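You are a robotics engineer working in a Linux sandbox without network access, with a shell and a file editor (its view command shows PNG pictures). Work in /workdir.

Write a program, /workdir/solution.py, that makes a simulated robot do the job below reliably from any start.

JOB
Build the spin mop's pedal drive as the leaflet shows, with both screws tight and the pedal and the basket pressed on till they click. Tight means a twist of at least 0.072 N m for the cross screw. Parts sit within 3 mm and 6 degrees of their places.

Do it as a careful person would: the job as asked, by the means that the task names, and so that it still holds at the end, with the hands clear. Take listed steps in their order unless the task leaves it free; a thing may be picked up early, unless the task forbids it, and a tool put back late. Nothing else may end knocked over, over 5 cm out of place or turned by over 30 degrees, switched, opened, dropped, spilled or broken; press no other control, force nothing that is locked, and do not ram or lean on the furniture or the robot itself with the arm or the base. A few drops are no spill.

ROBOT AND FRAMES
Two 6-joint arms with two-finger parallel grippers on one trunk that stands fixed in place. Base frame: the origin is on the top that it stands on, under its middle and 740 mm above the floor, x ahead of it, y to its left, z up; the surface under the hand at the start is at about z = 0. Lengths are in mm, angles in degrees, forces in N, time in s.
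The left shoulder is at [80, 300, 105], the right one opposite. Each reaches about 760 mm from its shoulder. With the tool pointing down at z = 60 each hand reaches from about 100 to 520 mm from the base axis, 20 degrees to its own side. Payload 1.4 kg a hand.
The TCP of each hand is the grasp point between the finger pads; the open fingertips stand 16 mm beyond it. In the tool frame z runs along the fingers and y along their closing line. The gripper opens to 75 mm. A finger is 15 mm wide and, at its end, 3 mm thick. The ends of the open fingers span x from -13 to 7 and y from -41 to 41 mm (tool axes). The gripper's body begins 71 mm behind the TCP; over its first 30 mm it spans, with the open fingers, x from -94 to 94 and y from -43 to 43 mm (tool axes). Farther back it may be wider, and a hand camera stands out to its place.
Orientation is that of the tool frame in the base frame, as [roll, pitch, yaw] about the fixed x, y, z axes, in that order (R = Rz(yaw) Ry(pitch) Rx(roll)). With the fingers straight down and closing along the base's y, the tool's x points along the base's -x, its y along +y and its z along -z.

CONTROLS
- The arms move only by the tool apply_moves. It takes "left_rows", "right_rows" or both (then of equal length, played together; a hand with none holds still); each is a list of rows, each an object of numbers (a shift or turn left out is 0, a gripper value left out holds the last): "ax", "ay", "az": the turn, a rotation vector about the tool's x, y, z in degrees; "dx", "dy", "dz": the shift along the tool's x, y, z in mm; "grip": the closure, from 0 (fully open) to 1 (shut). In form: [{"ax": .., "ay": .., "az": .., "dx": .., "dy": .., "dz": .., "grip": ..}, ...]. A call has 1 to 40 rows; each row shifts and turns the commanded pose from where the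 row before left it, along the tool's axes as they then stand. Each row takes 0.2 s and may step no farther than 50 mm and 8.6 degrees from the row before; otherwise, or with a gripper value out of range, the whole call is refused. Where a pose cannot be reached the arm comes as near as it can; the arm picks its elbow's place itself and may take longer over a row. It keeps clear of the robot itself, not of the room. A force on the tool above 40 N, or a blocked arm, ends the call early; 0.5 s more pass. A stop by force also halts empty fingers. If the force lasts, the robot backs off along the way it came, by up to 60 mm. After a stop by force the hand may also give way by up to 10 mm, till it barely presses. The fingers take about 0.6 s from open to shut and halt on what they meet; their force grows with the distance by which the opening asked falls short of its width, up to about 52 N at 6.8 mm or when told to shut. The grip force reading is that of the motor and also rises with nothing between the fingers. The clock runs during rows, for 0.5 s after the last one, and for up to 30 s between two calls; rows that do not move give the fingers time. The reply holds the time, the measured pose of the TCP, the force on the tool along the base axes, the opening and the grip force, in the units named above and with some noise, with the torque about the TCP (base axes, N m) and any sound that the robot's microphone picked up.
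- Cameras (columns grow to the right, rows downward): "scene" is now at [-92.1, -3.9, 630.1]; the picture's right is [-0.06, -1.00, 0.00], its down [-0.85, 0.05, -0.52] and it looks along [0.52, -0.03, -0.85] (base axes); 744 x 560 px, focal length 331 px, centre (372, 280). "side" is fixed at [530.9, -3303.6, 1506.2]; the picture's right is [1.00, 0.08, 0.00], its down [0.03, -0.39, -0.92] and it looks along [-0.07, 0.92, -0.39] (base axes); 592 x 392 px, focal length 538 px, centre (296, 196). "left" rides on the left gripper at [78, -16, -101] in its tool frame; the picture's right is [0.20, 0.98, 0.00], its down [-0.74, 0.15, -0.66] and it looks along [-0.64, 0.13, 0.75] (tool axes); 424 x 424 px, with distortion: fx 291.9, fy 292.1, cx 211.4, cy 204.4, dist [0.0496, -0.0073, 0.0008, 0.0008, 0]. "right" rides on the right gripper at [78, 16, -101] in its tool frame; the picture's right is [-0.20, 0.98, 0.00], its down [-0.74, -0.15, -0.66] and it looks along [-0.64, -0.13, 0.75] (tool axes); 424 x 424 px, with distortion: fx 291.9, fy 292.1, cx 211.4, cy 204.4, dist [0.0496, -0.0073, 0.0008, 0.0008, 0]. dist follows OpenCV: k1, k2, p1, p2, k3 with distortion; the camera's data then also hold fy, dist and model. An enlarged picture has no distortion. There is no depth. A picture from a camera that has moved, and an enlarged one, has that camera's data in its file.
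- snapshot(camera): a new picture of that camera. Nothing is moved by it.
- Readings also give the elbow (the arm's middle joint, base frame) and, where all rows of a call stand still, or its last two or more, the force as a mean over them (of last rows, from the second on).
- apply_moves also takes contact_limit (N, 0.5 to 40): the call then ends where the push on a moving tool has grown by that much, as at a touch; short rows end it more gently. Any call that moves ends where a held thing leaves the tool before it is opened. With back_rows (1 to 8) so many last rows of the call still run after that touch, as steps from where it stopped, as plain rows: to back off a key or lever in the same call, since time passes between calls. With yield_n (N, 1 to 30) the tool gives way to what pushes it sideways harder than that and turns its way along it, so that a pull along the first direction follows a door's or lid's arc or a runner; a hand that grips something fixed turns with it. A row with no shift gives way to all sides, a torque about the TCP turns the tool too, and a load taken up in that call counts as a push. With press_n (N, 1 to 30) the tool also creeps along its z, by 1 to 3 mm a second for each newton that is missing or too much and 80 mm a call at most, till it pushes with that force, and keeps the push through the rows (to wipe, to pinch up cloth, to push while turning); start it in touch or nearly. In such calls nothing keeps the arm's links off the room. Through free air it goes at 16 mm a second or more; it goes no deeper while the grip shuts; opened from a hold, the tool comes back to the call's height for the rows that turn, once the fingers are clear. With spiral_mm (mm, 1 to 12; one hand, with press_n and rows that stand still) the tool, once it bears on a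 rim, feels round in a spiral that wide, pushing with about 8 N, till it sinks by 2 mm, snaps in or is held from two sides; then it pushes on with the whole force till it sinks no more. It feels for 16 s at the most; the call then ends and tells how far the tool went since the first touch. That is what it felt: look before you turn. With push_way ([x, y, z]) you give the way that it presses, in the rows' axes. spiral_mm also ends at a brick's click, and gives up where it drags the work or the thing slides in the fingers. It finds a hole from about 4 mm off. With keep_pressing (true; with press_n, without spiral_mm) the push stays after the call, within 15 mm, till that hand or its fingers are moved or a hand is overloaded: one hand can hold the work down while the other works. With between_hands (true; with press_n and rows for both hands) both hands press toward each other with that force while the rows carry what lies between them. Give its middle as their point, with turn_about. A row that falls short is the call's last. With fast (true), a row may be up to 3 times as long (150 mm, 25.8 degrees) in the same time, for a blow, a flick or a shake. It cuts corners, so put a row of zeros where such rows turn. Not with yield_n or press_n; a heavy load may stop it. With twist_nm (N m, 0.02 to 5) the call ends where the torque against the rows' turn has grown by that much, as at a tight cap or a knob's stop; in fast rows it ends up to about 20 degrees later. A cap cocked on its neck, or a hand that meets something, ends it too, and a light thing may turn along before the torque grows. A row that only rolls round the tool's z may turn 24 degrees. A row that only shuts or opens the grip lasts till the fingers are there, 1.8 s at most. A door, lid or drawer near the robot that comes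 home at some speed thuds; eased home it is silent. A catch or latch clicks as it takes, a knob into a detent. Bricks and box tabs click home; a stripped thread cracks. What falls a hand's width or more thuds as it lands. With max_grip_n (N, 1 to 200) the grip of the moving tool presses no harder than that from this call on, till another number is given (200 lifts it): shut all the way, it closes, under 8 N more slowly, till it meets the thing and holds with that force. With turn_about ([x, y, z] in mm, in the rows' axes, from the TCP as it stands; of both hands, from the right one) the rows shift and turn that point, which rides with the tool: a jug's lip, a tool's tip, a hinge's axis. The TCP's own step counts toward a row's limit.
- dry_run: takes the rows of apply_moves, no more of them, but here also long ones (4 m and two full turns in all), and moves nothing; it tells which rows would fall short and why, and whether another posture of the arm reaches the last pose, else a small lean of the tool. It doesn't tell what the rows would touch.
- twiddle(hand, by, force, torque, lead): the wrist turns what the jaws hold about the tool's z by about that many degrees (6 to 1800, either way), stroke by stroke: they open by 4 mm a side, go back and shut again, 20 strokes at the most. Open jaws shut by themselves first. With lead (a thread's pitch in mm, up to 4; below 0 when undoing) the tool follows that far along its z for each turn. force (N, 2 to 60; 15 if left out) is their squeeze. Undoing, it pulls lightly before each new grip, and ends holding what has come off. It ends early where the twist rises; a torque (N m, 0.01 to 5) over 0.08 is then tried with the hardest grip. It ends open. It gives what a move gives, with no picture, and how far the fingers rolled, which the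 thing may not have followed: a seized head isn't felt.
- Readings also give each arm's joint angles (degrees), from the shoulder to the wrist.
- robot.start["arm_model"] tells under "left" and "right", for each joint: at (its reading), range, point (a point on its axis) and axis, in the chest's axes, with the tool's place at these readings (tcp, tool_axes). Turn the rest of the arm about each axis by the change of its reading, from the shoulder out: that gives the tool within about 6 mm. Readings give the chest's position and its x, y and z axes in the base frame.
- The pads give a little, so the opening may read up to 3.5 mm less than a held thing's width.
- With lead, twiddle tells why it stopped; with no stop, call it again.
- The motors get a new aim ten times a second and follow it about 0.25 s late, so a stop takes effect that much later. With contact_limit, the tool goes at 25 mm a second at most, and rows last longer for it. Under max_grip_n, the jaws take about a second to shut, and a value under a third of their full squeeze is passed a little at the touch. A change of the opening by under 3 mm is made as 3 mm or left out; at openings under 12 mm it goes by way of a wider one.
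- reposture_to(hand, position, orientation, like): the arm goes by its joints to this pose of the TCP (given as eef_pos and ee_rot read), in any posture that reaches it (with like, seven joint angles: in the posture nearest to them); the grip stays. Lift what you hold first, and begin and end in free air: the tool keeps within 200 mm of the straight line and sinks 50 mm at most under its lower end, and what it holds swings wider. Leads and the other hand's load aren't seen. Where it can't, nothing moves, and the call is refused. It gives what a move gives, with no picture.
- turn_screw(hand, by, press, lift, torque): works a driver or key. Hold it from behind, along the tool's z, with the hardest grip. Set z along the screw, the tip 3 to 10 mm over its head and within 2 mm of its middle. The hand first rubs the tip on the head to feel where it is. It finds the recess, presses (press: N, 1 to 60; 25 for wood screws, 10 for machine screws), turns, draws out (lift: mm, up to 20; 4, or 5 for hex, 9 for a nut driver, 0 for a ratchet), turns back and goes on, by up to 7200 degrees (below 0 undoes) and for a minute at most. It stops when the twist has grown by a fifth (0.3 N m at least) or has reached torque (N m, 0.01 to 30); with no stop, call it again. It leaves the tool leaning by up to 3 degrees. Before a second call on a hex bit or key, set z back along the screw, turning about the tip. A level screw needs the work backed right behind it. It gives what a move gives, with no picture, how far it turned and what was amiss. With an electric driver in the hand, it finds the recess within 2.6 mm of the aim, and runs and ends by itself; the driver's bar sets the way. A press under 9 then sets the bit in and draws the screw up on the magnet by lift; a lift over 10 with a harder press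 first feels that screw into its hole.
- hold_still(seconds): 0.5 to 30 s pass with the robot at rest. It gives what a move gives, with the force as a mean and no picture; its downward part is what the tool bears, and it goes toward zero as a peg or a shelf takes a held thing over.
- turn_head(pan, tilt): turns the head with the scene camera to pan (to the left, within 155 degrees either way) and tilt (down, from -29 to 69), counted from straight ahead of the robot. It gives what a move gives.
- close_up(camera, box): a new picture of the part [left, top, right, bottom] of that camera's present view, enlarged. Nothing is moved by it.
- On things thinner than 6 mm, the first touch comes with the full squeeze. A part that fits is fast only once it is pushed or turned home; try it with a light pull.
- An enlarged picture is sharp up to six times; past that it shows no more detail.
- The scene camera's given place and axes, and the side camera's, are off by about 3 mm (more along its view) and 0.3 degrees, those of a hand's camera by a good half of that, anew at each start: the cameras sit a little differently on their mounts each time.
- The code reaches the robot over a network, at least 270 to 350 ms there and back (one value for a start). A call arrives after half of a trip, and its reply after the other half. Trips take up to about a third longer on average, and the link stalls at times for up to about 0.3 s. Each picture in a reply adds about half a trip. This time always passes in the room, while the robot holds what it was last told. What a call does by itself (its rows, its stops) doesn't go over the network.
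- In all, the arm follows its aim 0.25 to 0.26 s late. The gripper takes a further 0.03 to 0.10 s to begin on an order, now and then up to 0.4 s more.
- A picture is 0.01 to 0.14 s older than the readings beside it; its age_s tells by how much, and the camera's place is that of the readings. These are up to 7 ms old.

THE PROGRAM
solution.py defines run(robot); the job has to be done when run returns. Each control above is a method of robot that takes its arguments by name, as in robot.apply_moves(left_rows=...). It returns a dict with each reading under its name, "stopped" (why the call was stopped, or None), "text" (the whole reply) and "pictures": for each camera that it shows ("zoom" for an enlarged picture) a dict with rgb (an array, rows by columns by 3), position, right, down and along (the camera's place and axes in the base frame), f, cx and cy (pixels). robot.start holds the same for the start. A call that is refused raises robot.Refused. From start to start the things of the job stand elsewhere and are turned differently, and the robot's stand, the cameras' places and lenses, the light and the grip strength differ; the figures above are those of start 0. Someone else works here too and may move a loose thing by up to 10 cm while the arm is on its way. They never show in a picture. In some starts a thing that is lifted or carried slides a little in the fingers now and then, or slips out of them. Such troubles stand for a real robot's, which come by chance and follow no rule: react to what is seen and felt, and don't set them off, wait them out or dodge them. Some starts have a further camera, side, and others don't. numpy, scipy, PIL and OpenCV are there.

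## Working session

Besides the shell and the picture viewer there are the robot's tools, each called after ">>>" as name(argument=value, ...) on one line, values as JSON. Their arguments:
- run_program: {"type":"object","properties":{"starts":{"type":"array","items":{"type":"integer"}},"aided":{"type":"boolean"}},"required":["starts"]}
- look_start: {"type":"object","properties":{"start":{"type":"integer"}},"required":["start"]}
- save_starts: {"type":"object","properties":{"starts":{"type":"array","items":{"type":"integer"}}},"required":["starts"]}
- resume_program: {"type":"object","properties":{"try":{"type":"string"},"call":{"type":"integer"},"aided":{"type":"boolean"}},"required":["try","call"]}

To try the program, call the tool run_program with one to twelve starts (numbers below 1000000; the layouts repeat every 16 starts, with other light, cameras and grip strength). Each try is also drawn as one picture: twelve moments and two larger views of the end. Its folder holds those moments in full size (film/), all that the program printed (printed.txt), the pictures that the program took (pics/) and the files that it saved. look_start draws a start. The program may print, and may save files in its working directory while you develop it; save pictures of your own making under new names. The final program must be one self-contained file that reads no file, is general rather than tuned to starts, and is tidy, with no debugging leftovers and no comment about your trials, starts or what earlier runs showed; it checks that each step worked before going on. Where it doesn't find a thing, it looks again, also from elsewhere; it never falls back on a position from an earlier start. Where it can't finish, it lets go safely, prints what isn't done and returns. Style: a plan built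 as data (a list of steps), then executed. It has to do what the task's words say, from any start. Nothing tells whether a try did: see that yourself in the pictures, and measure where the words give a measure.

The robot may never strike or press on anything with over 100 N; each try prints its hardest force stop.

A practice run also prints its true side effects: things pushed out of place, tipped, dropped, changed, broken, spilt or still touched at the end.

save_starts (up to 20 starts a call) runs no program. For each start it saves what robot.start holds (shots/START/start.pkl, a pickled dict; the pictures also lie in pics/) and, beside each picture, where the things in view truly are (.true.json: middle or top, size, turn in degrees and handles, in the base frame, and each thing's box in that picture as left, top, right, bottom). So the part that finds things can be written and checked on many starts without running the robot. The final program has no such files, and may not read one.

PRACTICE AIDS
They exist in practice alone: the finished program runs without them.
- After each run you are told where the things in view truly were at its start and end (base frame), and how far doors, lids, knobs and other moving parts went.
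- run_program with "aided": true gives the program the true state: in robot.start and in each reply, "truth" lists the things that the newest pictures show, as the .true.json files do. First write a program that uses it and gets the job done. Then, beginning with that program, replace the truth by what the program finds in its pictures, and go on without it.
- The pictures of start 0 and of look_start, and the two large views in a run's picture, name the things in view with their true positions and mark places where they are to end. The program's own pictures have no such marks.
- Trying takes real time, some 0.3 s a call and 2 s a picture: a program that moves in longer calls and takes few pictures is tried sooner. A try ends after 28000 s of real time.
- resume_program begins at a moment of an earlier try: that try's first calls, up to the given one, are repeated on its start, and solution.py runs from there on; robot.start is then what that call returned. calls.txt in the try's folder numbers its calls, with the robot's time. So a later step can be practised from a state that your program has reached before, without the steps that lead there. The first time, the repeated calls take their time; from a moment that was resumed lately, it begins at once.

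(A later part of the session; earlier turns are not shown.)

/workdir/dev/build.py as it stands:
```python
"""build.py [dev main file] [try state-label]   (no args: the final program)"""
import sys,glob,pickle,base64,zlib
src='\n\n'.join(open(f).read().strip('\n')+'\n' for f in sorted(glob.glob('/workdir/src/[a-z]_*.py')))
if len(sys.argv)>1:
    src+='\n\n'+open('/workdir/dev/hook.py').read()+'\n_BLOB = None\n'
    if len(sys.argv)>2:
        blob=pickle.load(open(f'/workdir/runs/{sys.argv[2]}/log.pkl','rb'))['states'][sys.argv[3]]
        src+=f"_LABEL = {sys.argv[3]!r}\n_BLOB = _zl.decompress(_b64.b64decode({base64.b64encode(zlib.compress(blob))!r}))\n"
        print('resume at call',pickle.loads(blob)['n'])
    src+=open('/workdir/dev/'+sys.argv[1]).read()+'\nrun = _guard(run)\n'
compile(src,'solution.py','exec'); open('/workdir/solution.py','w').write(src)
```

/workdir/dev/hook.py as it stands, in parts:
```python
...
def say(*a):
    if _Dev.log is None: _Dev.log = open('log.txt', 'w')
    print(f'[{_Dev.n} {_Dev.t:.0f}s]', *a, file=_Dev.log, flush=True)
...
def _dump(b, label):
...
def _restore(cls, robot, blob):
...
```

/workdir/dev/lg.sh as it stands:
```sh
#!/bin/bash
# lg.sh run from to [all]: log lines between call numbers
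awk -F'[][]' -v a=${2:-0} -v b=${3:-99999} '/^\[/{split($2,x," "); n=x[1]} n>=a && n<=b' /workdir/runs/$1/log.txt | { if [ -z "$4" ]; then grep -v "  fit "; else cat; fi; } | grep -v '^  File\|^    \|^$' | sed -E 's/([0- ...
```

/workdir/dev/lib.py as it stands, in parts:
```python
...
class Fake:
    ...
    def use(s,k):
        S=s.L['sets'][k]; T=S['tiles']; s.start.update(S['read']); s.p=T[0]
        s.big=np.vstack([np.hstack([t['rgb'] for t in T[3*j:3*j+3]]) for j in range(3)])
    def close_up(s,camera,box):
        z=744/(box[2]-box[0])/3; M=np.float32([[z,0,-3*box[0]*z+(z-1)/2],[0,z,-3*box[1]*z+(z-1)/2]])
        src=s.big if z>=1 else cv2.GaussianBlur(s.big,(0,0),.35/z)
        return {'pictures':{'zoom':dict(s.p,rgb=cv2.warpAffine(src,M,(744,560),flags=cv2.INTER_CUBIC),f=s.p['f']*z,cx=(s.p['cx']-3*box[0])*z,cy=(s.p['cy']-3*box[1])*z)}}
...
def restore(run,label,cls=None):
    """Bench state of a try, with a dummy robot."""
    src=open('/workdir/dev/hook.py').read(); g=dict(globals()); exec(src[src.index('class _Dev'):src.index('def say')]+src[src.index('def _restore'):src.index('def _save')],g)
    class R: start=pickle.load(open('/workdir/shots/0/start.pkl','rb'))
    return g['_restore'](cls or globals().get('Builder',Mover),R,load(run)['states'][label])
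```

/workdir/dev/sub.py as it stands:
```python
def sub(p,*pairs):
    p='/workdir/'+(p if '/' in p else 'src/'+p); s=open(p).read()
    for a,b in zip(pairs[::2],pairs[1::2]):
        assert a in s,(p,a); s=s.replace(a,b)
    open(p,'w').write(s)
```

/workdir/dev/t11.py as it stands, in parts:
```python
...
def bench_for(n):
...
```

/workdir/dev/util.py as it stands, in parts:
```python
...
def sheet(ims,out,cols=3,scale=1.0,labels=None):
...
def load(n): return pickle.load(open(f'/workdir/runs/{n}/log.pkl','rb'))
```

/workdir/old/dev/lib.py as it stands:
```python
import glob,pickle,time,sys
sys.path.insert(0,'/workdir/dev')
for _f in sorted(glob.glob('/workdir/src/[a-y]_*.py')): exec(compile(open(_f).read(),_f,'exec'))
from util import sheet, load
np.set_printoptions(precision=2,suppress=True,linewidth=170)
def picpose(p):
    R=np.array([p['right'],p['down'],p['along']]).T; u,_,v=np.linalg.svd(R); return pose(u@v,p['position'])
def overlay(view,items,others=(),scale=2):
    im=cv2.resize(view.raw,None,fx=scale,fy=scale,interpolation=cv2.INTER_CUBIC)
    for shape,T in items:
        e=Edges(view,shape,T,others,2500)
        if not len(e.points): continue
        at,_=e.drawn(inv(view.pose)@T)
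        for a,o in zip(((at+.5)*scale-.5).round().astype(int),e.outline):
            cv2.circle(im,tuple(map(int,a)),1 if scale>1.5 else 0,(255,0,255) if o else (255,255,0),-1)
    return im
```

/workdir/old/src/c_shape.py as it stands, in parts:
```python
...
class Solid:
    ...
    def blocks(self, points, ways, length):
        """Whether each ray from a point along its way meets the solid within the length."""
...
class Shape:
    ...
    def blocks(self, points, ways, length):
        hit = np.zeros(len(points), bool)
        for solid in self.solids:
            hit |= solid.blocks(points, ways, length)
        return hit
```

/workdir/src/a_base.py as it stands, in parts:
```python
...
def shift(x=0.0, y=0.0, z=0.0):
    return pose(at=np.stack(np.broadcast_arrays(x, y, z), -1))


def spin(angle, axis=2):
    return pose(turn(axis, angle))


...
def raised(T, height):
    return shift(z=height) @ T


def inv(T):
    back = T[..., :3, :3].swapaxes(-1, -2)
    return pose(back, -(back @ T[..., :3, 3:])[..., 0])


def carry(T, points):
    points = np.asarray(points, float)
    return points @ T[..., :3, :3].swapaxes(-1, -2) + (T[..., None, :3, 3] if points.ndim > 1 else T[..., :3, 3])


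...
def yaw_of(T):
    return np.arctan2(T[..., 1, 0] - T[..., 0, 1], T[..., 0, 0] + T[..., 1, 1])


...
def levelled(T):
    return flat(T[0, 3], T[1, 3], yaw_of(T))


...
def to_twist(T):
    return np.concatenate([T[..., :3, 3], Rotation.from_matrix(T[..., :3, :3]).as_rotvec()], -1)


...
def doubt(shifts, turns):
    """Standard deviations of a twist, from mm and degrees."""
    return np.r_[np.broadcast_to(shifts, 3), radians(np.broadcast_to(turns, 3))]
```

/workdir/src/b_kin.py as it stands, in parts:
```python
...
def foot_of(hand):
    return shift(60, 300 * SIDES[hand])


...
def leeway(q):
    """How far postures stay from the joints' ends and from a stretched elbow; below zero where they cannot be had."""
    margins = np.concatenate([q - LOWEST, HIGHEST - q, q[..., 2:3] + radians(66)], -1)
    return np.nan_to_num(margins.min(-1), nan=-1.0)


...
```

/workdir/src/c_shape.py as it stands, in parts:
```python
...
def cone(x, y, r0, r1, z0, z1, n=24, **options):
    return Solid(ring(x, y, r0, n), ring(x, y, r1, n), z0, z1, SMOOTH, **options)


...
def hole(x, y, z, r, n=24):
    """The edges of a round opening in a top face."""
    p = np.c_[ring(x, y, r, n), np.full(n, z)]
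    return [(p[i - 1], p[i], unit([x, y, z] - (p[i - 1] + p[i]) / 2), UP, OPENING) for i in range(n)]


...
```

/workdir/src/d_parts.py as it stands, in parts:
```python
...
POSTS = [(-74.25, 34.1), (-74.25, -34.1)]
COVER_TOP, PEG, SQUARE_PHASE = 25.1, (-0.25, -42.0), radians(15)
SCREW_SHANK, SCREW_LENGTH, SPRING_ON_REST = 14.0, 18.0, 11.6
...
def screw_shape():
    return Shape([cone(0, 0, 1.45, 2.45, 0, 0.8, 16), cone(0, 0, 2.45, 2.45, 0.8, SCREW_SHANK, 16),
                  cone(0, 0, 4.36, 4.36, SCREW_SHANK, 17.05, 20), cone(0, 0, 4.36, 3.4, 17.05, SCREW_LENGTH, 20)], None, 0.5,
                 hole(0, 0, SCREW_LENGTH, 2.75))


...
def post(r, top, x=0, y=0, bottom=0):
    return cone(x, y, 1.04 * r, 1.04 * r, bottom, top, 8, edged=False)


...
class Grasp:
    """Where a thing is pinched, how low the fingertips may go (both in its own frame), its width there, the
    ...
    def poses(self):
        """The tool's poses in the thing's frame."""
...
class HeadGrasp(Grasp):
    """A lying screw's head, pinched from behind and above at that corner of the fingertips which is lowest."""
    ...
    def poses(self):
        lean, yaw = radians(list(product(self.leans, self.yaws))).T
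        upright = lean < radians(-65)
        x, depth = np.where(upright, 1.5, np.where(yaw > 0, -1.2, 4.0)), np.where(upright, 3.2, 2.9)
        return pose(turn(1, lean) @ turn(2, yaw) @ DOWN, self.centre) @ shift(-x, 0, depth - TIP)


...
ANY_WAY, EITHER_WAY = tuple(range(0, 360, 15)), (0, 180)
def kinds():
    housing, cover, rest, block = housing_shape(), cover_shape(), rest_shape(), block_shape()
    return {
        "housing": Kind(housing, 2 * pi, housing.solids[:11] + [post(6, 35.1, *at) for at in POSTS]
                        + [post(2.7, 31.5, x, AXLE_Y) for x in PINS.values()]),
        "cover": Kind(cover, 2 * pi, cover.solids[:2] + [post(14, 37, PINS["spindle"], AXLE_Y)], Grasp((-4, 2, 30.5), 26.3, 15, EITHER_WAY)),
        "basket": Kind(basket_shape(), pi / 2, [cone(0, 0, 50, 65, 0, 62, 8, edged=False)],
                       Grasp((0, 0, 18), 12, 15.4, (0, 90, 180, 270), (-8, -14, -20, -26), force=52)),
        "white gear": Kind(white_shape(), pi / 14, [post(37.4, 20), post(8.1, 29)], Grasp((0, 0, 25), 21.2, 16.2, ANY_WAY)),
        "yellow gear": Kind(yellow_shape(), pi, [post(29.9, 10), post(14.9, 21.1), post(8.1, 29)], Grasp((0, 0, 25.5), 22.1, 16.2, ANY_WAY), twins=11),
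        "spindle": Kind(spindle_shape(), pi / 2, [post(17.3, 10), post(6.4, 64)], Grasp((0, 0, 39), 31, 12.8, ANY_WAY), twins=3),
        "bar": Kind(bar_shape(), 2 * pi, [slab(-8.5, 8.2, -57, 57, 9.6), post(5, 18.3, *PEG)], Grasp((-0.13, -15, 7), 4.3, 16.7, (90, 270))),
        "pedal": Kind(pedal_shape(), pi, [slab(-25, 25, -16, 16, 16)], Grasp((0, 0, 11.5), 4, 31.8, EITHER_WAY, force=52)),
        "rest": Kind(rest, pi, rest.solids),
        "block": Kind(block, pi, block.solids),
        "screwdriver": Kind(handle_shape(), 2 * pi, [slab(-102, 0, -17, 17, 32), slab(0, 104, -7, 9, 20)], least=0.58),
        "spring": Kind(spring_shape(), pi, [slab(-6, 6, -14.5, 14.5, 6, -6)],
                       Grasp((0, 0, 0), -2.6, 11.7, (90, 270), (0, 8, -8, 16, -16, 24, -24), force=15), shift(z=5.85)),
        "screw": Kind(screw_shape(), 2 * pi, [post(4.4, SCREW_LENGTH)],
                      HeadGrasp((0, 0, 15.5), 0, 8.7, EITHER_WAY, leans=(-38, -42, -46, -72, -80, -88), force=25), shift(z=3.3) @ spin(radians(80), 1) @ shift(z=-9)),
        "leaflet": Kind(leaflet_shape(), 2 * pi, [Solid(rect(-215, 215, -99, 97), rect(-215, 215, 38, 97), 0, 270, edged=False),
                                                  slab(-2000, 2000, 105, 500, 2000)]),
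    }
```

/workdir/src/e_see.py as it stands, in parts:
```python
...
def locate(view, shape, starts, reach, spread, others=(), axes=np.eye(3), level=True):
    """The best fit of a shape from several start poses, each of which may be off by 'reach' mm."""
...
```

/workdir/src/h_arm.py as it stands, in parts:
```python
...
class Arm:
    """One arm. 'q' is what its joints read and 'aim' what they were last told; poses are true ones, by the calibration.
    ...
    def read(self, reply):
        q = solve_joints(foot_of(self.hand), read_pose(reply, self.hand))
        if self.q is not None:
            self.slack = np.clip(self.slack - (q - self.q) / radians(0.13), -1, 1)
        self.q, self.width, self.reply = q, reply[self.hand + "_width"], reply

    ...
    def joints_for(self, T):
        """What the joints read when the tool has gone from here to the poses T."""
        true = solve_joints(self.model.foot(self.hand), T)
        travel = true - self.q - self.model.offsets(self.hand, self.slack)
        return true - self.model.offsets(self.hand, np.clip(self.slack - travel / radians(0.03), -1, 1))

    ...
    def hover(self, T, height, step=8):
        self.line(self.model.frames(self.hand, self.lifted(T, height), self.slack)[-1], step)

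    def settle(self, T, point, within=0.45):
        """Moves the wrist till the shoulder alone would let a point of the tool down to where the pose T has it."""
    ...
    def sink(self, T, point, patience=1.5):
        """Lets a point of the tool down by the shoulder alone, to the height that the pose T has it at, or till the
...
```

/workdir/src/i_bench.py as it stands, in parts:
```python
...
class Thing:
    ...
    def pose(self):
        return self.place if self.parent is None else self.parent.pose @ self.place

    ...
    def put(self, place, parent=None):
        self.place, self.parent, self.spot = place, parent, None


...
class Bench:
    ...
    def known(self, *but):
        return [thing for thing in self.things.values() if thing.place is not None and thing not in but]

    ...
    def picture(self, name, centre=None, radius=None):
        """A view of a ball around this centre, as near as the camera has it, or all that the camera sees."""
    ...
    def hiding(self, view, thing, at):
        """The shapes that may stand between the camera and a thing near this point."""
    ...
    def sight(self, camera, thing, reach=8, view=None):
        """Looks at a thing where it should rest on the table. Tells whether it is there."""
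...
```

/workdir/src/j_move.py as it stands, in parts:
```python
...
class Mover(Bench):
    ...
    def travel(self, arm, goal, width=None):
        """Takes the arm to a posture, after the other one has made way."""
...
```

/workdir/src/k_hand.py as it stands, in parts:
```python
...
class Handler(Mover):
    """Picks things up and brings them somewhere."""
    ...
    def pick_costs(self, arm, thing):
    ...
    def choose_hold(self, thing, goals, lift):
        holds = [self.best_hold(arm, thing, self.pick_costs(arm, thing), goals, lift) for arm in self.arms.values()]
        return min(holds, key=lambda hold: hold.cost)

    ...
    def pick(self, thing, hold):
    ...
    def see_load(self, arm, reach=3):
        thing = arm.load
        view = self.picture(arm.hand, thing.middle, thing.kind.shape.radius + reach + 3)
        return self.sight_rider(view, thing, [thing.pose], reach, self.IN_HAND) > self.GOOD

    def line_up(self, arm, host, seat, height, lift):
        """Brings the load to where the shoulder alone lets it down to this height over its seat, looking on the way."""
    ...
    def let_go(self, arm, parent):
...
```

View /workdir/start0/pics/000_scene.png

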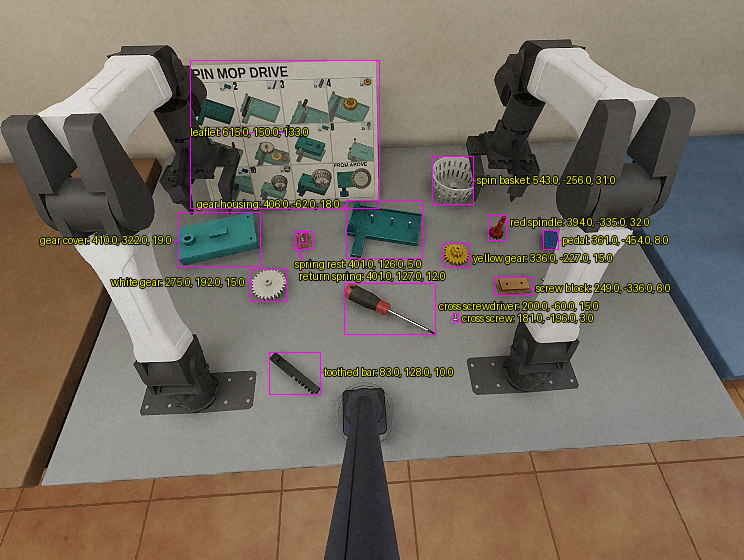

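```bash
cd /workdir && ls runs | tail -20 && dev/lg.sh 017_start16 0 999 all | tail -40; cat dev/tr.py dev/c.py dev/t11.py dev/util.py
```

```text
009_start21
009_start22
009_start23
010_start3
011_start2
012_start16
012_start19
012_start23
013_start16
013_start18
014_start16
014_start18
014_start19
015_start16
016_start16
016_start18
016_start19
016_start23
017_start16
018_start16
[302 0s] cover on housing [ 0.38 1.39 12.94 0.01 0. 0. ]
[302 0s] 13.36
[305 387s] fit right screw 1 0.67/0.70 sh1.00 d [-1.4 -2.3 1.2] r [1.7 0.6 2.7]
[305 387s] fit right screw 1 0.60/0.65 sh1.00 d [ 0. 0.2 -0.2] r [1.8 0.4 0.8]
[307 391s] fit right screw 1 0.87/0.84 sh1.00 d [-9.1 4.5 4.1] r [-2. 1.6 5. ]
[309 394s] fit right screw 1 0.95/0.85 sh1.00 d [-6.7 3.5 3. ] r [-0.9 1.1 0.1]
[326 412s] pick short 0.76 calls 10 7 miss [ 1.4 -0.33 -2.07]
[327 414s] closed 7.6 41.3 miss [ 1.72 -0.13 -1.95]
[329 415s] head 0.50 [ 0.46 -0.78 0.37]
[331 423s] head 0.42 [ 0.28 -0.39 0.16]
[332 423s] fit right cover 1.00/0.97 sh0.40 d [-1.7 0.3 1.8] r [ 0.3 -2. -0. ]
[334 426s] fit right cover 1.00/0.97 sh0.40 d [0.8 0.9 0.2] r [ 0.1 -1.2 0.1]
[338 430s] head 0.44 [ 0.2 -0.07 0.18]
[339 430s] fit right cover 1.00/0.97 sh0.39 d [ 0. -0. -0.5] r [ 0.3 -1.2 0.1]
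[339 430s] lined [-0.2 0.1 1.6 0. -1.2 -0.1]
[339 430s] lined [-0.2 0.1 1.6 0. -1.2 -0.1]
[343 435s] sunk [ 1.5 0. -6.7 -0.5 -1.9 -0.1] [-4.7 -4.4 3.2]
[344 435s] head 0.52 [-0.1 0.13 0.02]
[345 435s] fit right cover 1.00/0.97 sh0.37 d [ 0.3 -1. -0.4] r [ 0.3 -0.9 -0.2]
[345 435s] seen [ 0.3 0.6 -6.8 -0.6 -1.8 0.1]
[346 435s] Traceback (most recent call last):
AttributeError: Can't get local object 'run.<locals>.<lambda>'
[346 435s] cpu 1.80
"""tr.py run n1 n2.. : truth relative to the housing"""
from lib import *
L=load(sys.argv[1])
for a in sys.argv[2:]:
    T=[t for n,t in L['truth'] if n==int(a)]
    if not T: print(a,'none'); continue
    for t in T[0]: print(a,{k:v for k,v in t.items() if k not in('box',)})
"""c.py run first last : aims and readings"""
from lib import *
L=load(sys.argv[1]); a,b=map(int,sys.argv[2:4]); prev={}
for n,name,k,r in L['calls']:
    if 'aim' not in k:
        if a<=n<=b: print(n,name,k,r.get('stopped'))
        continue
    h=k['hand']; p=prev.get(h); prev[h]=k
    if a<=n<=b and p: print(n,k['rows'],'daim',degrees(k['aim']-p['aim']).round(1),'dq',degrees(k['q']-p['q']).round(1),'lag',degrees(k['q']-k['aim']).round(1),'dp',(k['tool'][:3,3]-p['tool'][:3,3]).round(1),'F',np.array(r[h+'_contact_force']).round(0),'w',r[h+'_width'])
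# planning feasibility on all layouts from the truth
from lib import *
import json
from t4 import NAMES
say=lambda *a:None
def bench_for(n):
    class R: start=pickle.load(open(f'/workdir/shots/{n}/start.pkl','rb'))
    b=Handler(R); T={}
    for f in glob.glob(f'/workdir/shots/{n}/pics/*.true.json'):
        for t in json.load(open(f))['things']: T.setdefault(t['name'],[]).append(t)
    for name,t in b.things.items():
        k=name.rstrip(' 12'); c=T.get(NAMES.get(k,k))
        if not c or name in('spring','screw 2'): continue
        c=c[0]; P=flat(*c['centre'][:2],radians(c['yaw']))
        t.put(P@shift(y=29) if k=='housing' else P@t.kind.lie)
    if b.things['rest'].place is not None: b.things['spring'].put(shift(z=11.6),b.things['rest'])
    return b
def goals(b,name):
    S=lambda x,y,z,a:shift(x,y,z)@spin(radians(np.array(a,float)))
    if name=='bar': return S(CHANNEL_X,-42,4,[0]),9
    if name=='spring': return S(-52.5,30,9.9,[0,180]),9
    if name in PINS: return S(PINS[name],AXLE_Y,4,range(0,360,30)),27
    if name=='cover': return S(0,0,12,[0]),56
    if name=='pedal': return S(-50.1,-85,13.5,[0,180]),10
    if name=='basket': return S(PINS['spindle'],AXLE_Y,50,[20,110,200,290]),19
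    return S(*POSTS[name=='screw 2'],31,range(0,360,10)),7
if __name__=='__main__':
  for n in range(16):
    b=bench_for(n); h=b.things['housing']; out=[]; t0=time.time()
    s1=b.things['screw 1']
    b.things['screw 2'].put(flat(250,-150,1.0*n)@s1.kind.lie)
    for name in ['bar','spring','yellow gear','spindle','white gear','cover','screw 1','screw 2','pedal','basket']:
        t=b.things[name]; seats,entry=goals(b,name)
        if t.place is None: out.append(name[:3]+' ?'); t.put(seats[0],h); continue
        hold=b.choose_hold(t,h.pose@seats,entry+24); s=f'{name[:3]} {hold.cost:.0f}'+(hold.arm.hand[0] if hold.arm else '')
        if 'screw' in name and hold.arm: s+='ab'[int((t.pose@hold.grasp)[2,0]>0)]
        if hold.cost>9 and name!='spring': s+=f'/{b.choose_relay(t,h.pose@seats,entry+24).cost:.0f}'
        out.append(s); t.put(seats[0],h)
    print(n,' | '.join(out),round(time.time()-t0))
import pickle, numpy as np, cv2
from PIL import Image
def sheet(ims,out,cols=3,scale=1.0,labels=None):
    ims=[np.ascontiguousarray(i) for i in ims]
    if scale!=1: ims=[cv2.resize(i,None,fx=scale,fy=scale,interpolation=cv2.INTER_AREA if scale<1 else cv2.INTER_CUBIC) for i in ims]
    h=max(i.shape[0] for i in ims); w=max(i.shape[1] for i in ims); rows=(len(ims)+cols-1)//cols
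    W=np.zeros((rows*h,cols*w,3),np.uint8)
    for k,i in enumerate(ims):
        i=i.copy()
        if labels: cv2.putText(i,str(labels[k]),(4,14),0,.5,(255,255,0),1)
        W[(k//cols)*h:(k//cols)*h+i.shape[0],(k%cols)*w:(k%cols)*w+i.shape[1]]=i
    Image.fromarray(W).save('/workdir/pics/'+out)
def load(n): return pickle.load(open(f'/workdir/runs/{n}/log.pkl','rb'))
```

```bash
cd /workdir && dev/lg.sh 018_start16 0 999 all | tail -25; cd dev; python tr.py 017_start16 346 | cut -c1-300; cat sub.py; ls ../runs/017_start16; python - <<'E'
from lib import *
L=load('017_start16')
print(L['calls'][-1][3]['text'])
E
```

```text
[302 0s] cover on housing [ 0.38 1.39 12.94 0.01 0. 0. ]
[302 0s] 13.36
[305 387s] fit right screw 1 0.76/0.74 sh1.00 d [-2. -2.2 4.6] r [-0. 2.7 4.4]
[305 387s] fit right screw 1 0.59/0.61 sh1.00 d [-0.9 -0.6 1.6] r [ 0.7 0.5 -1.1]
[307 391s] fit right screw 1 0.85/0.84 sh1.00 d [-9.9 4.5 4. ] r [-1.9 1.7 4.3]
[309 394s] fit right screw 1 0.72/0.58 sh0.94 d [ 1. 0.8 -0.6] r [-0.6 0.2 -1.5]
[309 394s] fit right screw 1 0.95/0.84 sh0.94 d [-7.9 3.2 3.4] r [-0.4 1. 1.4]
[325 411s] pick short 0.29 calls 10 6 miss [ 1.07 1.65 -1.22]
[326 413s] closed 0.0 20.0 miss [ 0.93 2.15 -1.43]
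[328 415s] head 0.10 [ 1.6 -2.8 0.87]
[330 423s] head 0.0 [-2.19 0.25 -1.81]
[331 423s] fit right cover 1.00/0.97 sh0.41 d [-1.3 1. 1.4] r [ 0.2 -2. -0.1]
[333 426s] fit right cover 1.00/0.98 sh0.41 d [ 0.4 -0.1 0.2] r [-0. -1.3 0.2]
[341 434s] head 0.54 [-1.61 1.03 -1.2 ]
[342 434s] fit right cover 1.00/0.96 sh0.39 d [0. 0.6 0.5] r [ 0.4 -1.1 0.1]
[342 434s] lined [-1.7 -0.3 10.9 1. -1.1 -0.2]
[344 437s] lined [-0.1 0.9 9.1 1.6 -1.8 -0.3]
[349 442s] sunk [ -0.2 -2.9 -11.6 -0.7 -1.7 -0.2] [-1.6 -1.4 1. ]
[350 442s] head 0.0 [ 0.63 -3.05 0.01]
[351 442s] fit right cover 1.00/0.97 sh0.37 d [ 0.1 0.1 -0.5] r [ 0.3 -1. 0. ]
[351 442s] seen [ -0.3 -2.9 -11.4 -0.8 -1.6 -0.2]
[352 442s] === STATE in
[358 449s] === STATE free
[358 449s] cpu 1.53
346 {'name': 'gear housing', 'centre': [406.0, -63.0, 18.0], 'size': [172.0, 152.0, 36.0], 'yaw': -105.0, 'tilt': 0, 'foot_top_z': [0.0, 36.0]}
346 {'name': 'toothed bar', 'centre': [404.0, -10.0, 15.0], 'size': [17.0, 114.0, 19.0], 'yaw': -105.0, 'tilt': 0, 'foot_top_z': [5.0, 24.0]}
346 {'name': 'return spring', 'centre': [475.0, -26.0, 11.0], 'size': [12.0, 12.0, 29.0], 'yaw': 75.0, 'tilt': 90, 'foot_top_z': [4.0, 18.0]}
346 {'name': 'yellow gear', 'centre': [432.0, -87.0, 20.0], 'size': [60.0, 59.0, 29.0], 'yaw': -74.0, 'tilt': 0, 'foot_top_z': [5.0, 34.0]}
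346 {'name': 'red spindle', 'centre': [422.0, -129.0, 37.0], 'size': [34.0, 34.0, 64.0], 'yaw': -69.0, 'tilt': 0, 'foot_top_z': [5.0, 69.0]}
346 {'name': 'white gear', 'centre': [444.0, -41.0, 20.0], 'size': [74.0, 74.0, 29.0], 'yaw': 50.0, 'tilt': 0, 'foot_top_z': [5.0, 34.0]}
346 {'name': 'gear cover', 'centre': [435.0, -71.0, 32.0], 'size': [172.0, 94.0, 38.0], 'yaw': -105.0, 'tilt': 0, 'foot_top_z': [13.0, 51.0]}
346 {'name': 'spin basket', 'centre': [543.0, -256.0, 31.0], 'size': [124.0, 124.0, 62.0], 'yaw': 88.0, 'tilt': 0, 'foot_top_z': [0.0, 62.0]}
346 {'name': 'pedal', 'centre': [361.0, -454.0, 8.0], 'size': [50.0, 32.0, 16.0], 'yaw': -17.0, 'tilt': 0, 'foot_top_z': [0.0, 16.0]}
346 {'name': 'spring rest', 'centre': [400.0, 128.0, 5.0], 'size': [32.0, 44.0, 9.0], 'yaw': -75.0, 'tilt': 0, 'foot_top_z': [0.0, 9.0]}
346 {'name': 'leaflet', 'centre': [615.0, 150.0, 133.0], 'size': [420.0, 193.0, 265.0], 'yaw': -90.0, 'tilt': 0, 'foot_top_z': [0.0, 265.0]}
346 {'name': 'cross screwdriver', 'centre': [200.0, -60.0, 15.0], 'size': [204.0, 34.0, 31.0], 'yaw': -121.0, 'tilt': 0, 'foot_top_z': [0.0, 31.0], 'handles': [[229.0, -12.0, 15.0]]}
346 {'name': 'screw block', 'centre': [249.0, -336.0, 6.0], 'size': [72.0, 40.0, 11.0], 'yaw': -90.0, 'tilt': 0, 'foot_top_z': [0.0, 11.0]}
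def sub(p,*pairs):
    p='/workdir/'+(p if '/' in p else 'src/'+p); s=open(p).read()
    for a,b in zip(pairs[::2],pairs[1::2]):
        assert a in s,(p,a); s=s.replace(a,b)
    open(p,'w').write(s)
calls.txt
film
film.png
log.pkl
log.txt
pics
printed.txt
solution.py
t: 435.3
left_eef_pos: [259.1, 298.9, 203.6]
left_ee_rot: [179.9, 35.5, -179.9]
left_contact_force: [0.7, -1.0, 1.5]
left_wrist_torque: [0.01, 0.03, -0.01]
left_width: 18.6
left_grip_force: 0.0
left_joint angles: [0.7, -35.6, 0.0, 114.7, 65.4, 90.6, 0.6]
left_elbow: [-73.9, 302.0, 320.1]
right_eef_pos: [489.8, -8.2, 64.6]
right_ee_rot: [171.9, -39.4, -27.0]
right_contact_force: [-4.7, -4.4, 3.2]
right_wrist_torque: [0.07, -0.06, 0.01]
right_width: 7.6
right_grip_force: 41.0
right_joint angles: [49.8, 56.0, 0.0, 51.2, 72.4, 130.1, -100.5]
right_elbow: [214.1, -118.2, 253.0]
right joints allow a turn about the tool's z of: [40.0, -10.0]
chest position: [-0.0, 0.0, 105.0]
chest axes: [[1.0, 0.0, 0.0], [0.0, 1.0, 0.0], [0.0, 0.0, 1.0]]
head pan, tilt: [-7.6, 65.4]
```

```bash
cd /workdir/dev && python - <<'E'
from sub import sub
sub('d_parts.py','''cone(0, 0, 4.36, 4.36, SCREW_SHANK, 17.05, 20), cone(0, 0, 4.36, 3.4, 17.05, SCREW_LENGTH, 20)], None, 0.5,
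                 hole(0, 0, SCREW_LENGTH, 2.75))''','''cone(0, 0, 4.62, 4.62, SCREW_SHANK, 17, 20), cone(0, 0, 4.62, 3.73, 17, SCREW_LENGTH, 20)], None, 0.5,
                 hole(0, 0, SCREW_LENGTH, 2.96))''',
'[post(4.4, SCREW_LENGTH)]','[post(4.6, SCREW_LENGTH)]','HeadGrasp((0, 0, 15.5), 0, 8.7,','HeadGrasp((0, 0, 15.5), 0, 9.2,',
'shift(z=3.3) @ spin(radians(80), 1)','shift(z=3.6) @ spin(radians(80), 1)')
E
cat > m5.py <<'E'
def rel(b,t,T):
    x=to_twist(inv(T)@t.pose); return np.r_[x[:3],degrees(x[3:])].round(1)
def see_head(b,arm,t):
    v=b.picture(arm.hand,t.middle,12); f=locate(v,t.kind.shape,[t.pose],3,doubt([1,1,.1],.2),b.hiding(v,t,t.middle),v.pose[:3,:3],level=False)
    say('head',f.merit,(f.pose-t.pose)[:3,3]@arm.pose[:3,:3])
    if f.merit>.4: t.place=inv(arm.pose)@f.pose
    return True
def _sl(b,arm,reach=3): return see_head(b,arm,arm.load)
_sink=Arm.sink
def run(robot):
    b=_restore(Handler,robot,_BLOB); t=b.things['screw 1']; c=b.things['cover']; h=b.things['housing']
    c.kind.lie=shift(z=12.9); c.put(levelled(c.pose)@c.kind.lie)
    Handler.see_load=_sl
    seats=shift(*POSTS[0],COVER_TOP)@spin(radians(np.arange(0,360,10)))
    hold=b.choose_hold(t,c.pose@seats,25); say(hold.cost)
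    Arm.sink=lambda a,T,p,patience=1.5:_sink(a,raised(T,-6),p,1.0)
    b.pick(t,hold); Arm.sink=_sink; arm=hold.arm; seat=inv(c.pose)@hold.goal
    if arm.width<6: return
    seat=shift(*POSTS[0],COVER_TOP)@spin(yaw_of(seat))
    _dump(b,'held')
    over=b.line_up(arm,c,seat,1.5,25); b.see_load(arm); b.sight(arm.hand,c,3); tip=t.place[:3,3]
    say('lined',rel(b,t,c.pose@seat)); arm.settle(over(0),tip); say('lined',rel(b,t,c.pose@seat))
    arm.sink(over(-12),tip); say('sunk',rel(b,t,c.pose@seat),arm.force)
    b.see_load(arm); b.sight(arm.hand,c,3); say('seen',rel(b,t,c.pose@seat)); b.picture('scene',t.middle,25)
    _dump(b,'in'); b.let_go(arm,c); b.picture(arm.hand,t.middle,25); b.picture('scene',t.middle,25); _dump(b,'free')
E
python build.py m5.py 016_start16 'screw 1'
```

```text
resume at call 302
```

>>> resume_program(try="016_start16", call=302, aided=true)

```text
start 16: the program ran to its end; ended at 448 s after 54 calls; force stops 0; side effects: none; picture: runs/019_start16/film.png
truly, at the start (base frame, mm): gear housing middle [406.0, -62.0, 18.0], turned -104.0 degrees; toothed bar middle [83.0, 128.0, 10.0], turned 140.0 degrees; return spring middle [401.0, 127.0, 12.0], turned 106.0 degrees; yellow gear middle [336.0, -227.0, 15.0], turned -73.0 degrees; red spindle middle [394.0, -335.0, 32.0], turned -108.0 degrees; white gear middle [275.0, 192.0, 15.0], turned 54.0 degrees; gear cover middle [410.0, 322.0, 19.0], turned 103.0 degrees; spin basket middle [543.0, -256.0, 31.0], turned 88.0 degrees; pedal middle [361.0, -454.0, 8.0], turned -17.0 degrees; screw block middle [249.0, -336.0, 6.0], turned -90.0 degrees; spring rest middle [401.0, 126.0, 5.0], turned -74.0 degrees; leaflet middle [615.0, 150.0, 133.0], turned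 -90.0 degrees; cross screwdriver middle [200.0, -60.0, 15.0], turned -121.0 degrees
truly, at the end (base frame, mm): gear housing middle [407.0, -63.0, 18.0], turned -105.0 degrees; toothed bar middle [404.0, -10.0, 15.0], turned -105.0 degrees; red spindle middle [422.0, -129.0, 37.0], turned -69.0 degrees; gear cover middle [435.0, -71.0, 32.0], turned -105.0 degrees; cross screw middle [486.0, -7.0, 39.0], turned -145.0 degrees; spin basket middle [543.0, -256.0, 31.0], turned 88.0 degrees; pedal middle [361.0, -454.0, 8.0], turned -17.0 degrees; spring rest middle [400.0, 128.0, 5.0], turned -75.0 degrees; leaflet middle [615.0, 150.0, 133.0], turned -90.0 degrees; cross screwdriver middle [200.0, -60.0, 15.0], turned -121.0 degrees; screw block middle [249.0, -336.0, 6.0], turned -90.0 degrees
```

```bash
cd /workdir && dev/lg.sh 019_start16 0 999 all | tail -28; cd dev; python - <<'E'
from lib import *
L=load('019_start16')
for n,T in L['truth']:
    for t in T:
        if t['name']=='cross screw': print(n,t['centre'],t['yaw'],t['tilt'],t['foot_top_z'])
print(sorted(L['pics']))
E
```

```text
[302 0s] 13.36
[305 387s] fit right screw 1 0.67/0.69 sh1.00 d [ 0.2 -1.9 -0.6] r [0.4 0.4 5. ]
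[305 387s] fit right screw 1 0.55/0.58 sh1.00 d [-0.5 -0.8 0.6] r [-0.4 0.5 -0.5]
[307 391s] fit right screw 1 0.92/0.87 sh1.00 d [ 0. -0.7 -1.3] r [-2.2 0.2 5.2]
[309 394s] fit right screw 1 0.93/0.93 sh0.93 d [-0.5 0.8 -0. ] r [-1.7 -0.1 2.9]
[327 413s] pick short 7.87 calls 10 8 miss [-0.32 1.38 -2.13]
[328 415s] closed 7.6 39.3 miss [-1.02 3.5 -1.45]
[330 416s] head 0.90 [-0.69 -0.4 -0.4 ]
[330 416s] === STATE held
[332 424s] head 0.90 [-0.08 -0.05 0.34]
[333 424s] fit right cover 1.00/0.97 sh0.40 d [-2.3 0.3 2.2] r [ 0.2 -2. -0. ]
[335 427s] fit right cover 1.00/0.95 sh0.41 d [ 1.5 0.7 -0.1] r [ 0.5 -1.4 0.2]
[343 435s] head 0.94 [-0.17 0.05 0.12]
[344 435s] fit right cover 1.00/0.97 sh0.37 d [-0.6 -0.1 -0.1] r [ 0.3 -1.2 -0.1]
[344 435s] lined [ 0.3 -0.4 -4.7 0.7 -1.8 0.3]
[344 435s] lined [ 0.3 -0.4 -4.7 0.7 -1.8 0.3]
[347 439s] sunk [ 2.1 -0.9 -5.5 0.7 -2.7 0.2] [-1. -0.9 3.1]
[348 439s] head 0.97 [-0.09 0. 0.15]
[349 439s] fit right cover 1.00/0.97 sh0.37 d [ 0.9 -1.2 -0.5] r [ 0.2 -0.9 -0.3]
[349 439s] seen [ 0.3 -0.4 -5.4 0.7 -2.6 0.6]
[350 439s] === STATE in
[356 446s] === STATE free
[356 446s] cpu 1.57
305 [181.0, -196.0, 3.0] -71.0 80 [-4.0, 11.0]
307 [181.0, -196.0, 3.0] -71.0 80 [-4.0, 11.0]
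309 [181.0, -196.0, 3.0] -71.0 80 [-4.0, 11.0]
330 [185.0, -193.0, 29.0] 14.0 80 [23.0, 36.0]
332 [489.0, -8.0, 72.0] 152.0 2 [63.0, 81.0]
333 [489.0, -8.0, 72.0] 152.0 2 [63.0, 81.0]
335 [483.0, -6.0, 50.0] 151.0 3 [41.0, 59.0]
343 [486.0, -8.0, 44.0] 151.0 4 [35.0, 54.0]
344 [486.0, -8.0, 44.0] 151.0 4 [35.0, 54.0]
348 [486.0, -8.0, 44.0] 151.0 5 [35.0, 54.0]
349 [486.0, -8.0, 44.0] 151.0 5 [35.0, 54.0]
355 [486.0, -7.0, 39.0] -145.0 0 [30.0, 48.0]
356 [486.0, -7.0, 39.0] -145.0 0 [30.0, 48.0]
[305, 307, 309, 330, 332, 333, 335, 343, 344, 348, 349, 350, 355, 356]
```

```bash
cd /workdir/dev && cat > m6.py <<'E'
def rel(b,t,T):
    x=to_twist(inv(T)@t.pose); return np.r_[x[:3],degrees(x[3:])].round(1)
def tru(b,cam='scene'):
    c=b.things['cover']; r=b.robot.close_up(camera=cam,box=[0,0,424,424] if cam!='scene' else [200,100,544,360])
    say('   truth',[(t['name'][:9],t['centre'],t['yaw'],t['tilt']) for t in r['truth'] if t['name'] in('cross screw','gear cover')])
def run(robot):
    b=_restore(Handler,robot,_BLOB); t=b.things['screw 1']; c=b.things['cover']; h=b.things['housing']
    c.kind.lie=shift(z=12.9)
    t.put(shift(*POSTS[0],17.1),c)
    t.kind.grasp=g=Grasp((0,0,16),14.3,9.2,ANY_WAY,(0,))
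    costs={a:b.pick_costs(a,t) for a in b.arms.values()}; 
    for a in costs: say(a.hand,costs[a].round(1))
    arm=b.arms['right']; grasp=g.poses[np.argmin(costs[arm])]; pinch=carry(inv(grasp),g.centre)
    b.travel(arm,arm.joints_for(raised(t.pose@grasp,30)),19); b.sight(arm.hand,c,8)
    arm.hover(t.pose@grasp,8); b.sight(arm.hand,c,4); arm.settle(t.pose@grasp,pinch)
    say(arm.sink(t.pose@grasp,pinch),'miss',carry(inv(t.pose@grasp)@arm.pose,pinch)-pinch,degrees(arm.q)); b.picture(arm.hand,t.middle,25)
    _dump(b,'at head')
    for k in range(4):
        r=robot.twiddle(hand=arm.hand,by=360,force=30,torque=0.1,lead=2); arm.read(r); arm.aim=None
        say(r['text'][r['text'].index('right_eef'):].replace('\n',' ')[:200]); tru(b,arm.hand); b.picture(arm.hand,t.middle,25)
    _dump(b,'turned')
E
python build.py m6.py 019_start16 'free'
```

```text
resume at call 356
```

>>> resume_program(try="019_start16", call=356, aided=true)

```text
start 16: the program ran to its end; ended at 448 s after 0 calls; force stops 0; side effects: none; picture: runs/020_start16/film.png
truly, at the start (base frame, mm): gear housing middle [406.0, -62.0, 18.0], turned -104.0 degrees; toothed bar middle [83.0, 128.0, 10.0], turned 140.0 degrees; return spring middle [401.0, 127.0, 12.0], turned 106.0 degrees; yellow gear middle [336.0, -227.0, 15.0], turned -73.0 degrees; red spindle middle [394.0, -335.0, 32.0], turned -108.0 degrees; white gear middle [275.0, 192.0, 15.0], turned 54.0 degrees; gear cover middle [410.0, 322.0, 19.0], turned 103.0 degrees; spin basket middle [543.0, -256.0, 31.0], turned 88.0 degrees; pedal middle [361.0, -454.0, 8.0], turned -17.0 degrees; screw block middle [249.0, -336.0, 6.0], turned -90.0 degrees; spring rest middle [401.0, 126.0, 5.0],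 turned -74.0 degrees; leaflet middle [615.0, 150.0, 133.0], turned -90.0 degrees; cross screwdriver middle [200.0, -60.0, 15.0], turned -121.0 degrees
truly, at the end (base frame, mm): gear housing middle [407.0, -63.0, 18.0], turned -105.0 degrees; toothed bar middle [404.0, -10.0, 15.0], turned -105.0 degrees; red spindle middle [422.0, -129.0, 37.0], turned -69.0 degrees; gear cover middle [435.0, -71.0, 32.0], turned -105.0 degrees; cross screw middle [486.0, -7.0, 39.0], turned -145.0 degrees; spin basket middle [543.0, -256.0, 31.0], turned 88.0 degrees; pedal middle [361.0, -454.0, 8.0], turned -17.0 degrees; spring rest middle [400.0, 128.0, 5.0], turned -75.0 degrees; leaflet middle [615.0, 150.0, 133.0], turned -90.0 degrees; cross screwdriver middle [200.0, -60.0, 15.0], turned -121.0 degrees; screw block middle [249.0, -336.0, 6.0], turned -90.0 degrees
solution.py:857: RuntimeWarning: invalid value encountered in cast
  i, j = ((points[:, :2] - self.CORNER) / self.CELL).round().clip(0, np.array(self.SIZE) - 1).astype(int).T
IndexError: index -9223372036854775808 is out of bounds for axis 0 with size 300
```

```bash
cd /workdir && dev/lg.sh 020_start16 0 999 all | tail -8; cd dev; python - <<'E'
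from lib import *
b=restore('019_start16','free',Handler)
c=b.things['cover']; c.kind.lie=shift(z=12.9)
T=c.pose@shift(*POSTS[0],17.1)
print(T[:3,3])
g=Grasp((0,0,16),14.3,9.2,ANY_WAY,(0,))
for a in b.arms.values():
    for dz in (0,30):
        q=a.joints_for(raised(T@g.poses,dz)); print(a.hand,dz,degrees(leeway(q)).round(0))
    print(degrees(a.joints_for(T@g.poses)[::3]).round(0))
E
```

```text
[356 0s] left [inf inf inf inf inf inf inf inf inf inf inf inf inf inf inf inf inf inf inf inf inf inf inf inf]
[356 0s] right [inf inf inf inf inf inf inf inf inf inf inf inf inf inf inf inf inf inf inf inf inf inf inf inf]
[356 0s] Traceback (most recent call last):
IndexError: index -9223372036854775808 is out of bounds for axis 0 with size 300
[356 0s] cpu 0.04
[486.55  -8.39  30.46]
left 0 [-57. -57. -57. -57. -57. -57. -57. -57. -57. -57. -57. -57. -57.  -6. -22. -38. -54. -53. -37. -21.  -5. -57. -57. -57.]
left 30 [-57. -57. -57. -57. -57. -57. -57. -57. -57. -57. -57. -57. -57. -57. -57. -38. -54. -53. -37. -21. -57. -57. -57. -57.]
[[ -40.   nan   nan   nan   -2.  -62.]
 [ -38.   nan   nan   nan   -2.  -20.]
 [ -34.   nan   nan   nan   -2.   21.]
 [ -31.   nan   nan   nan   -2.   64.]
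 [ -31.   nan   nan   nan   -2.  108.]
 [ -34.   52.  -46.   -8.   -2.  156.]
 [ -38.   51.  -46.   -8.   -2. -155.]
 [ -41.   nan   nan   nan   -2. -107.]]
right 0 [-57. -57. -57. -57. -57. -57. -57. -57. -57. -57. -57. -57. -57. -57. -57. -57. -57. -57. -57. -29. -45. -61. -46. -30.]
right 30 [-57. -57. -57. -57. -57. -57. -57. -57. -57. -57. -57. -57. -57. -57. -57. -57. -57. -57. -57. -57. -57. -57. -57. -57.]
[[  30.   nan   nan   nan   -0. -132.]
 [  29.   nan   nan   nan   -0.  -86.]
 [  30.   nan   nan   nan   -0.  -42.]
 [  33.   nan   nan   nan   -0.   -0.]
 [  37.   nan   nan   nan   -0.   41.]
 [  38.   nan   nan   nan   -0.   85.]
 [  37.   nan   nan   nan   -0.  131.]
 [  34.   57.  -56.    3.   -0.  179.]]
```

```bash
cd /workdir/dev && cat > t22.py <<'E'
from t11 import *
g=Grasp((0,0,16),14.3,9.2,tuple(range(0,360,5)),(0,))
for n in range(16):
    b=bench_for(n); h=b.things['housing'].pose; out=[]
    for p in POSTS:
        T=h@shift(*p,30); s=''
        for a in b.arms.values():
            ok=(leeway(a.joints_for(T@g.poses))>radians(3))&(leeway(a.joints_for(raised(T@g.poses,15)))>radians(1))
            s+=f' {a.hand[0]}{norm(T[:2,3]-foot_of(a.hand)[:2,3]):.0f}:{ok.sum()*5}'
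        out.append(f'{T[:2,3].round()}{s}')
    print(n,h[:2,3].round(),round(degrees(yaw_of(h))),' | '.join(out))
import matplotlib; matplotlib.use('Agg'); import matplotlib.pyplot as plt
fig,ax=plt.subplots(4,4,figsize=(16,9.5))
for n,A in enumerate(ax.ravel()):
    b=bench_for(n)
    for t in b.known():
        for s in t.kind.blocks[:1 if t.name=='leaflet' else None]:
            P=carry(t.pose,s.corners)[:,:2]; H=cv2.convexHull(P.astype(np.float32))[:,0]
            A.fill(-H[:,1],H[:,0],color={'housing':'teal','cover':'c','leaflet':'0.8','block':'brown','rest':'orange','screwdriver':'r','basket':'0.6','screw 1':'m'}.get(t.name,'k'),ec='k',lw=.3)
    for y in (300,-300): A.add_patch(plt.Circle((y,60),440,fill=False,lw=.4)); A.add_patch(plt.Circle((y,60),50,color='0.5'))
    A.set_xlim(-600,600); A.set_ylim(-20,680); A.set_aspect(1); A.set_xticks([]); A.set_yticks([]); A.text(-590,0,n)
plt.tight_layout(pad=.2); plt.savefig('../pics/a.png',dpi=95)
E
python t22.py
```

```text
0 [434. -69.] -104 [485.  -5.] l523:0 r517:0 | [419.  11.] l461:95 r475:50
1 [394. 273.] 23 [312. 275.] l253:250 r628:0 | [339. 212.] l292:245 r583:0
2 [ 395. -123.] -88 [426. -48.] l505:0 r445:140 | [358. -50.] l460:95 r389:240
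3 [403. -95.] -94 [442. -23.] l501:0 r472:65 | [374. -19.] l447:130 r422:240
4 [458. -65.] 173 [ 528. -108.] l621:0 r506:0 | [536. -40.] l585:0 r543:0
5 [397. -70.] -92 [434.   3.] l477:50 r481:40 | [365.   5.] l424:240 r432:205
6 [ 379. -222.] -111 [ 438. -165.] l599:0 r401:245 | [ 374. -141.] l541:0 r352:240
7 [ 380. -101.] 114 [ 379. -182.] l578:0 r340:245 | [ 441. -155.] l593:0 r408:240
8 [372.  17.] -87 [402.  92.] l400:245 r521:0 | [334.  89.] l346:245 r476:50
9 [382. -83.] 180 [ 456. -117.] l575:0 r436:180 | [456. -49.] l528:0 r469:70
10 [413. -25.] -83 [438.  52.] l452:115 r516:0 | [370.  44.] l402:240 r463:85
11 [ 345. -175.] 92 [ 314. -250.] l606:0 r258:245 | [ 382. -248.] l635:0 r326:240
12 [387.  31.] -86 [416. 107.] l405:240 r541:0 | [348. 103.] l349:245 r495:5
13 [375. -99.] -97 [418. -29.] l486:25 r449:125 | [350. -21.] l432:200 r403:240
14 [352.  64.] 3 [277.  94.] l299:245 r450:125 | [280.  26.] l351:245 r393:240
15 [349. -34.] 175 [420. -74.] l520:0 r425:240 | [426.  -6.] l478:40 r470:70Traceback (most recent call last):
  File "/workdir/dev/t22.py", line 12, in <module>
    import matplotlib; matplotlib.use('Agg'); import matplotlib.pyplot as plt
    ^^^^^^^^^^^^^^^^^
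ModuleNotFoundError: No module named 'matplotlib'
```

```bash
cd /workdir/dev && cat > plan.py <<'E'
from lib import *
COL={'housing':(0,150,150),'cover':(100,220,220),'leaflet':(200,200,200),'block':(150,80,30),'rest':(240,160,40),'screwdriver':(230,0,0),'basket':(150,150,150),'screw 1':(255,0,255),'screw 2':(255,0,255)}
def plan_image(b,extra=(),k=.33):
    im=np.full((int(700*k),int(1200*k),3),255,np.uint8); px=lambda P:(np.c_[600-P[:,1],680-P[:,0]]*k).round().astype(np.int32)
    for t in b.known():
        for s in t.kind.blocks[:1 if t.name=='leaflet' else None]:
            H=cv2.convexHull(px(carry(t.pose,s.corners))); cv2.fillConvexPoly(im,H,COL.get(t.name,(0,0,0)) if s.corners[:,2].max()!=35.1 else (255,255,0))
    for y in (300,-300):
        c=tuple(map(int,px(np.array([[60,y]]))[0])); cv2.circle(im,c,int(430*k),(0,0,255),1); cv2.circle(im,c,int(50*k),(90,90,90),-1)
    for T in extra:
        for s in b.things['housing'].kind.blocks[:2]: cv2.polylines(im,[cv2.convexHull(px(carry(T,s.corners)))],True,(0,160,0),1)
    return cv2.rectangle(im,(0,0),im.shape[1::-1],(0,0,0),1)
if __name__=='__main__':
    from t11 import bench_for
    sheet([plan_image(bench_for(n)) for n in range(16)],'a.png',4,1,list(range(16)))
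E
python plan.py
```

```text
(no output)
```

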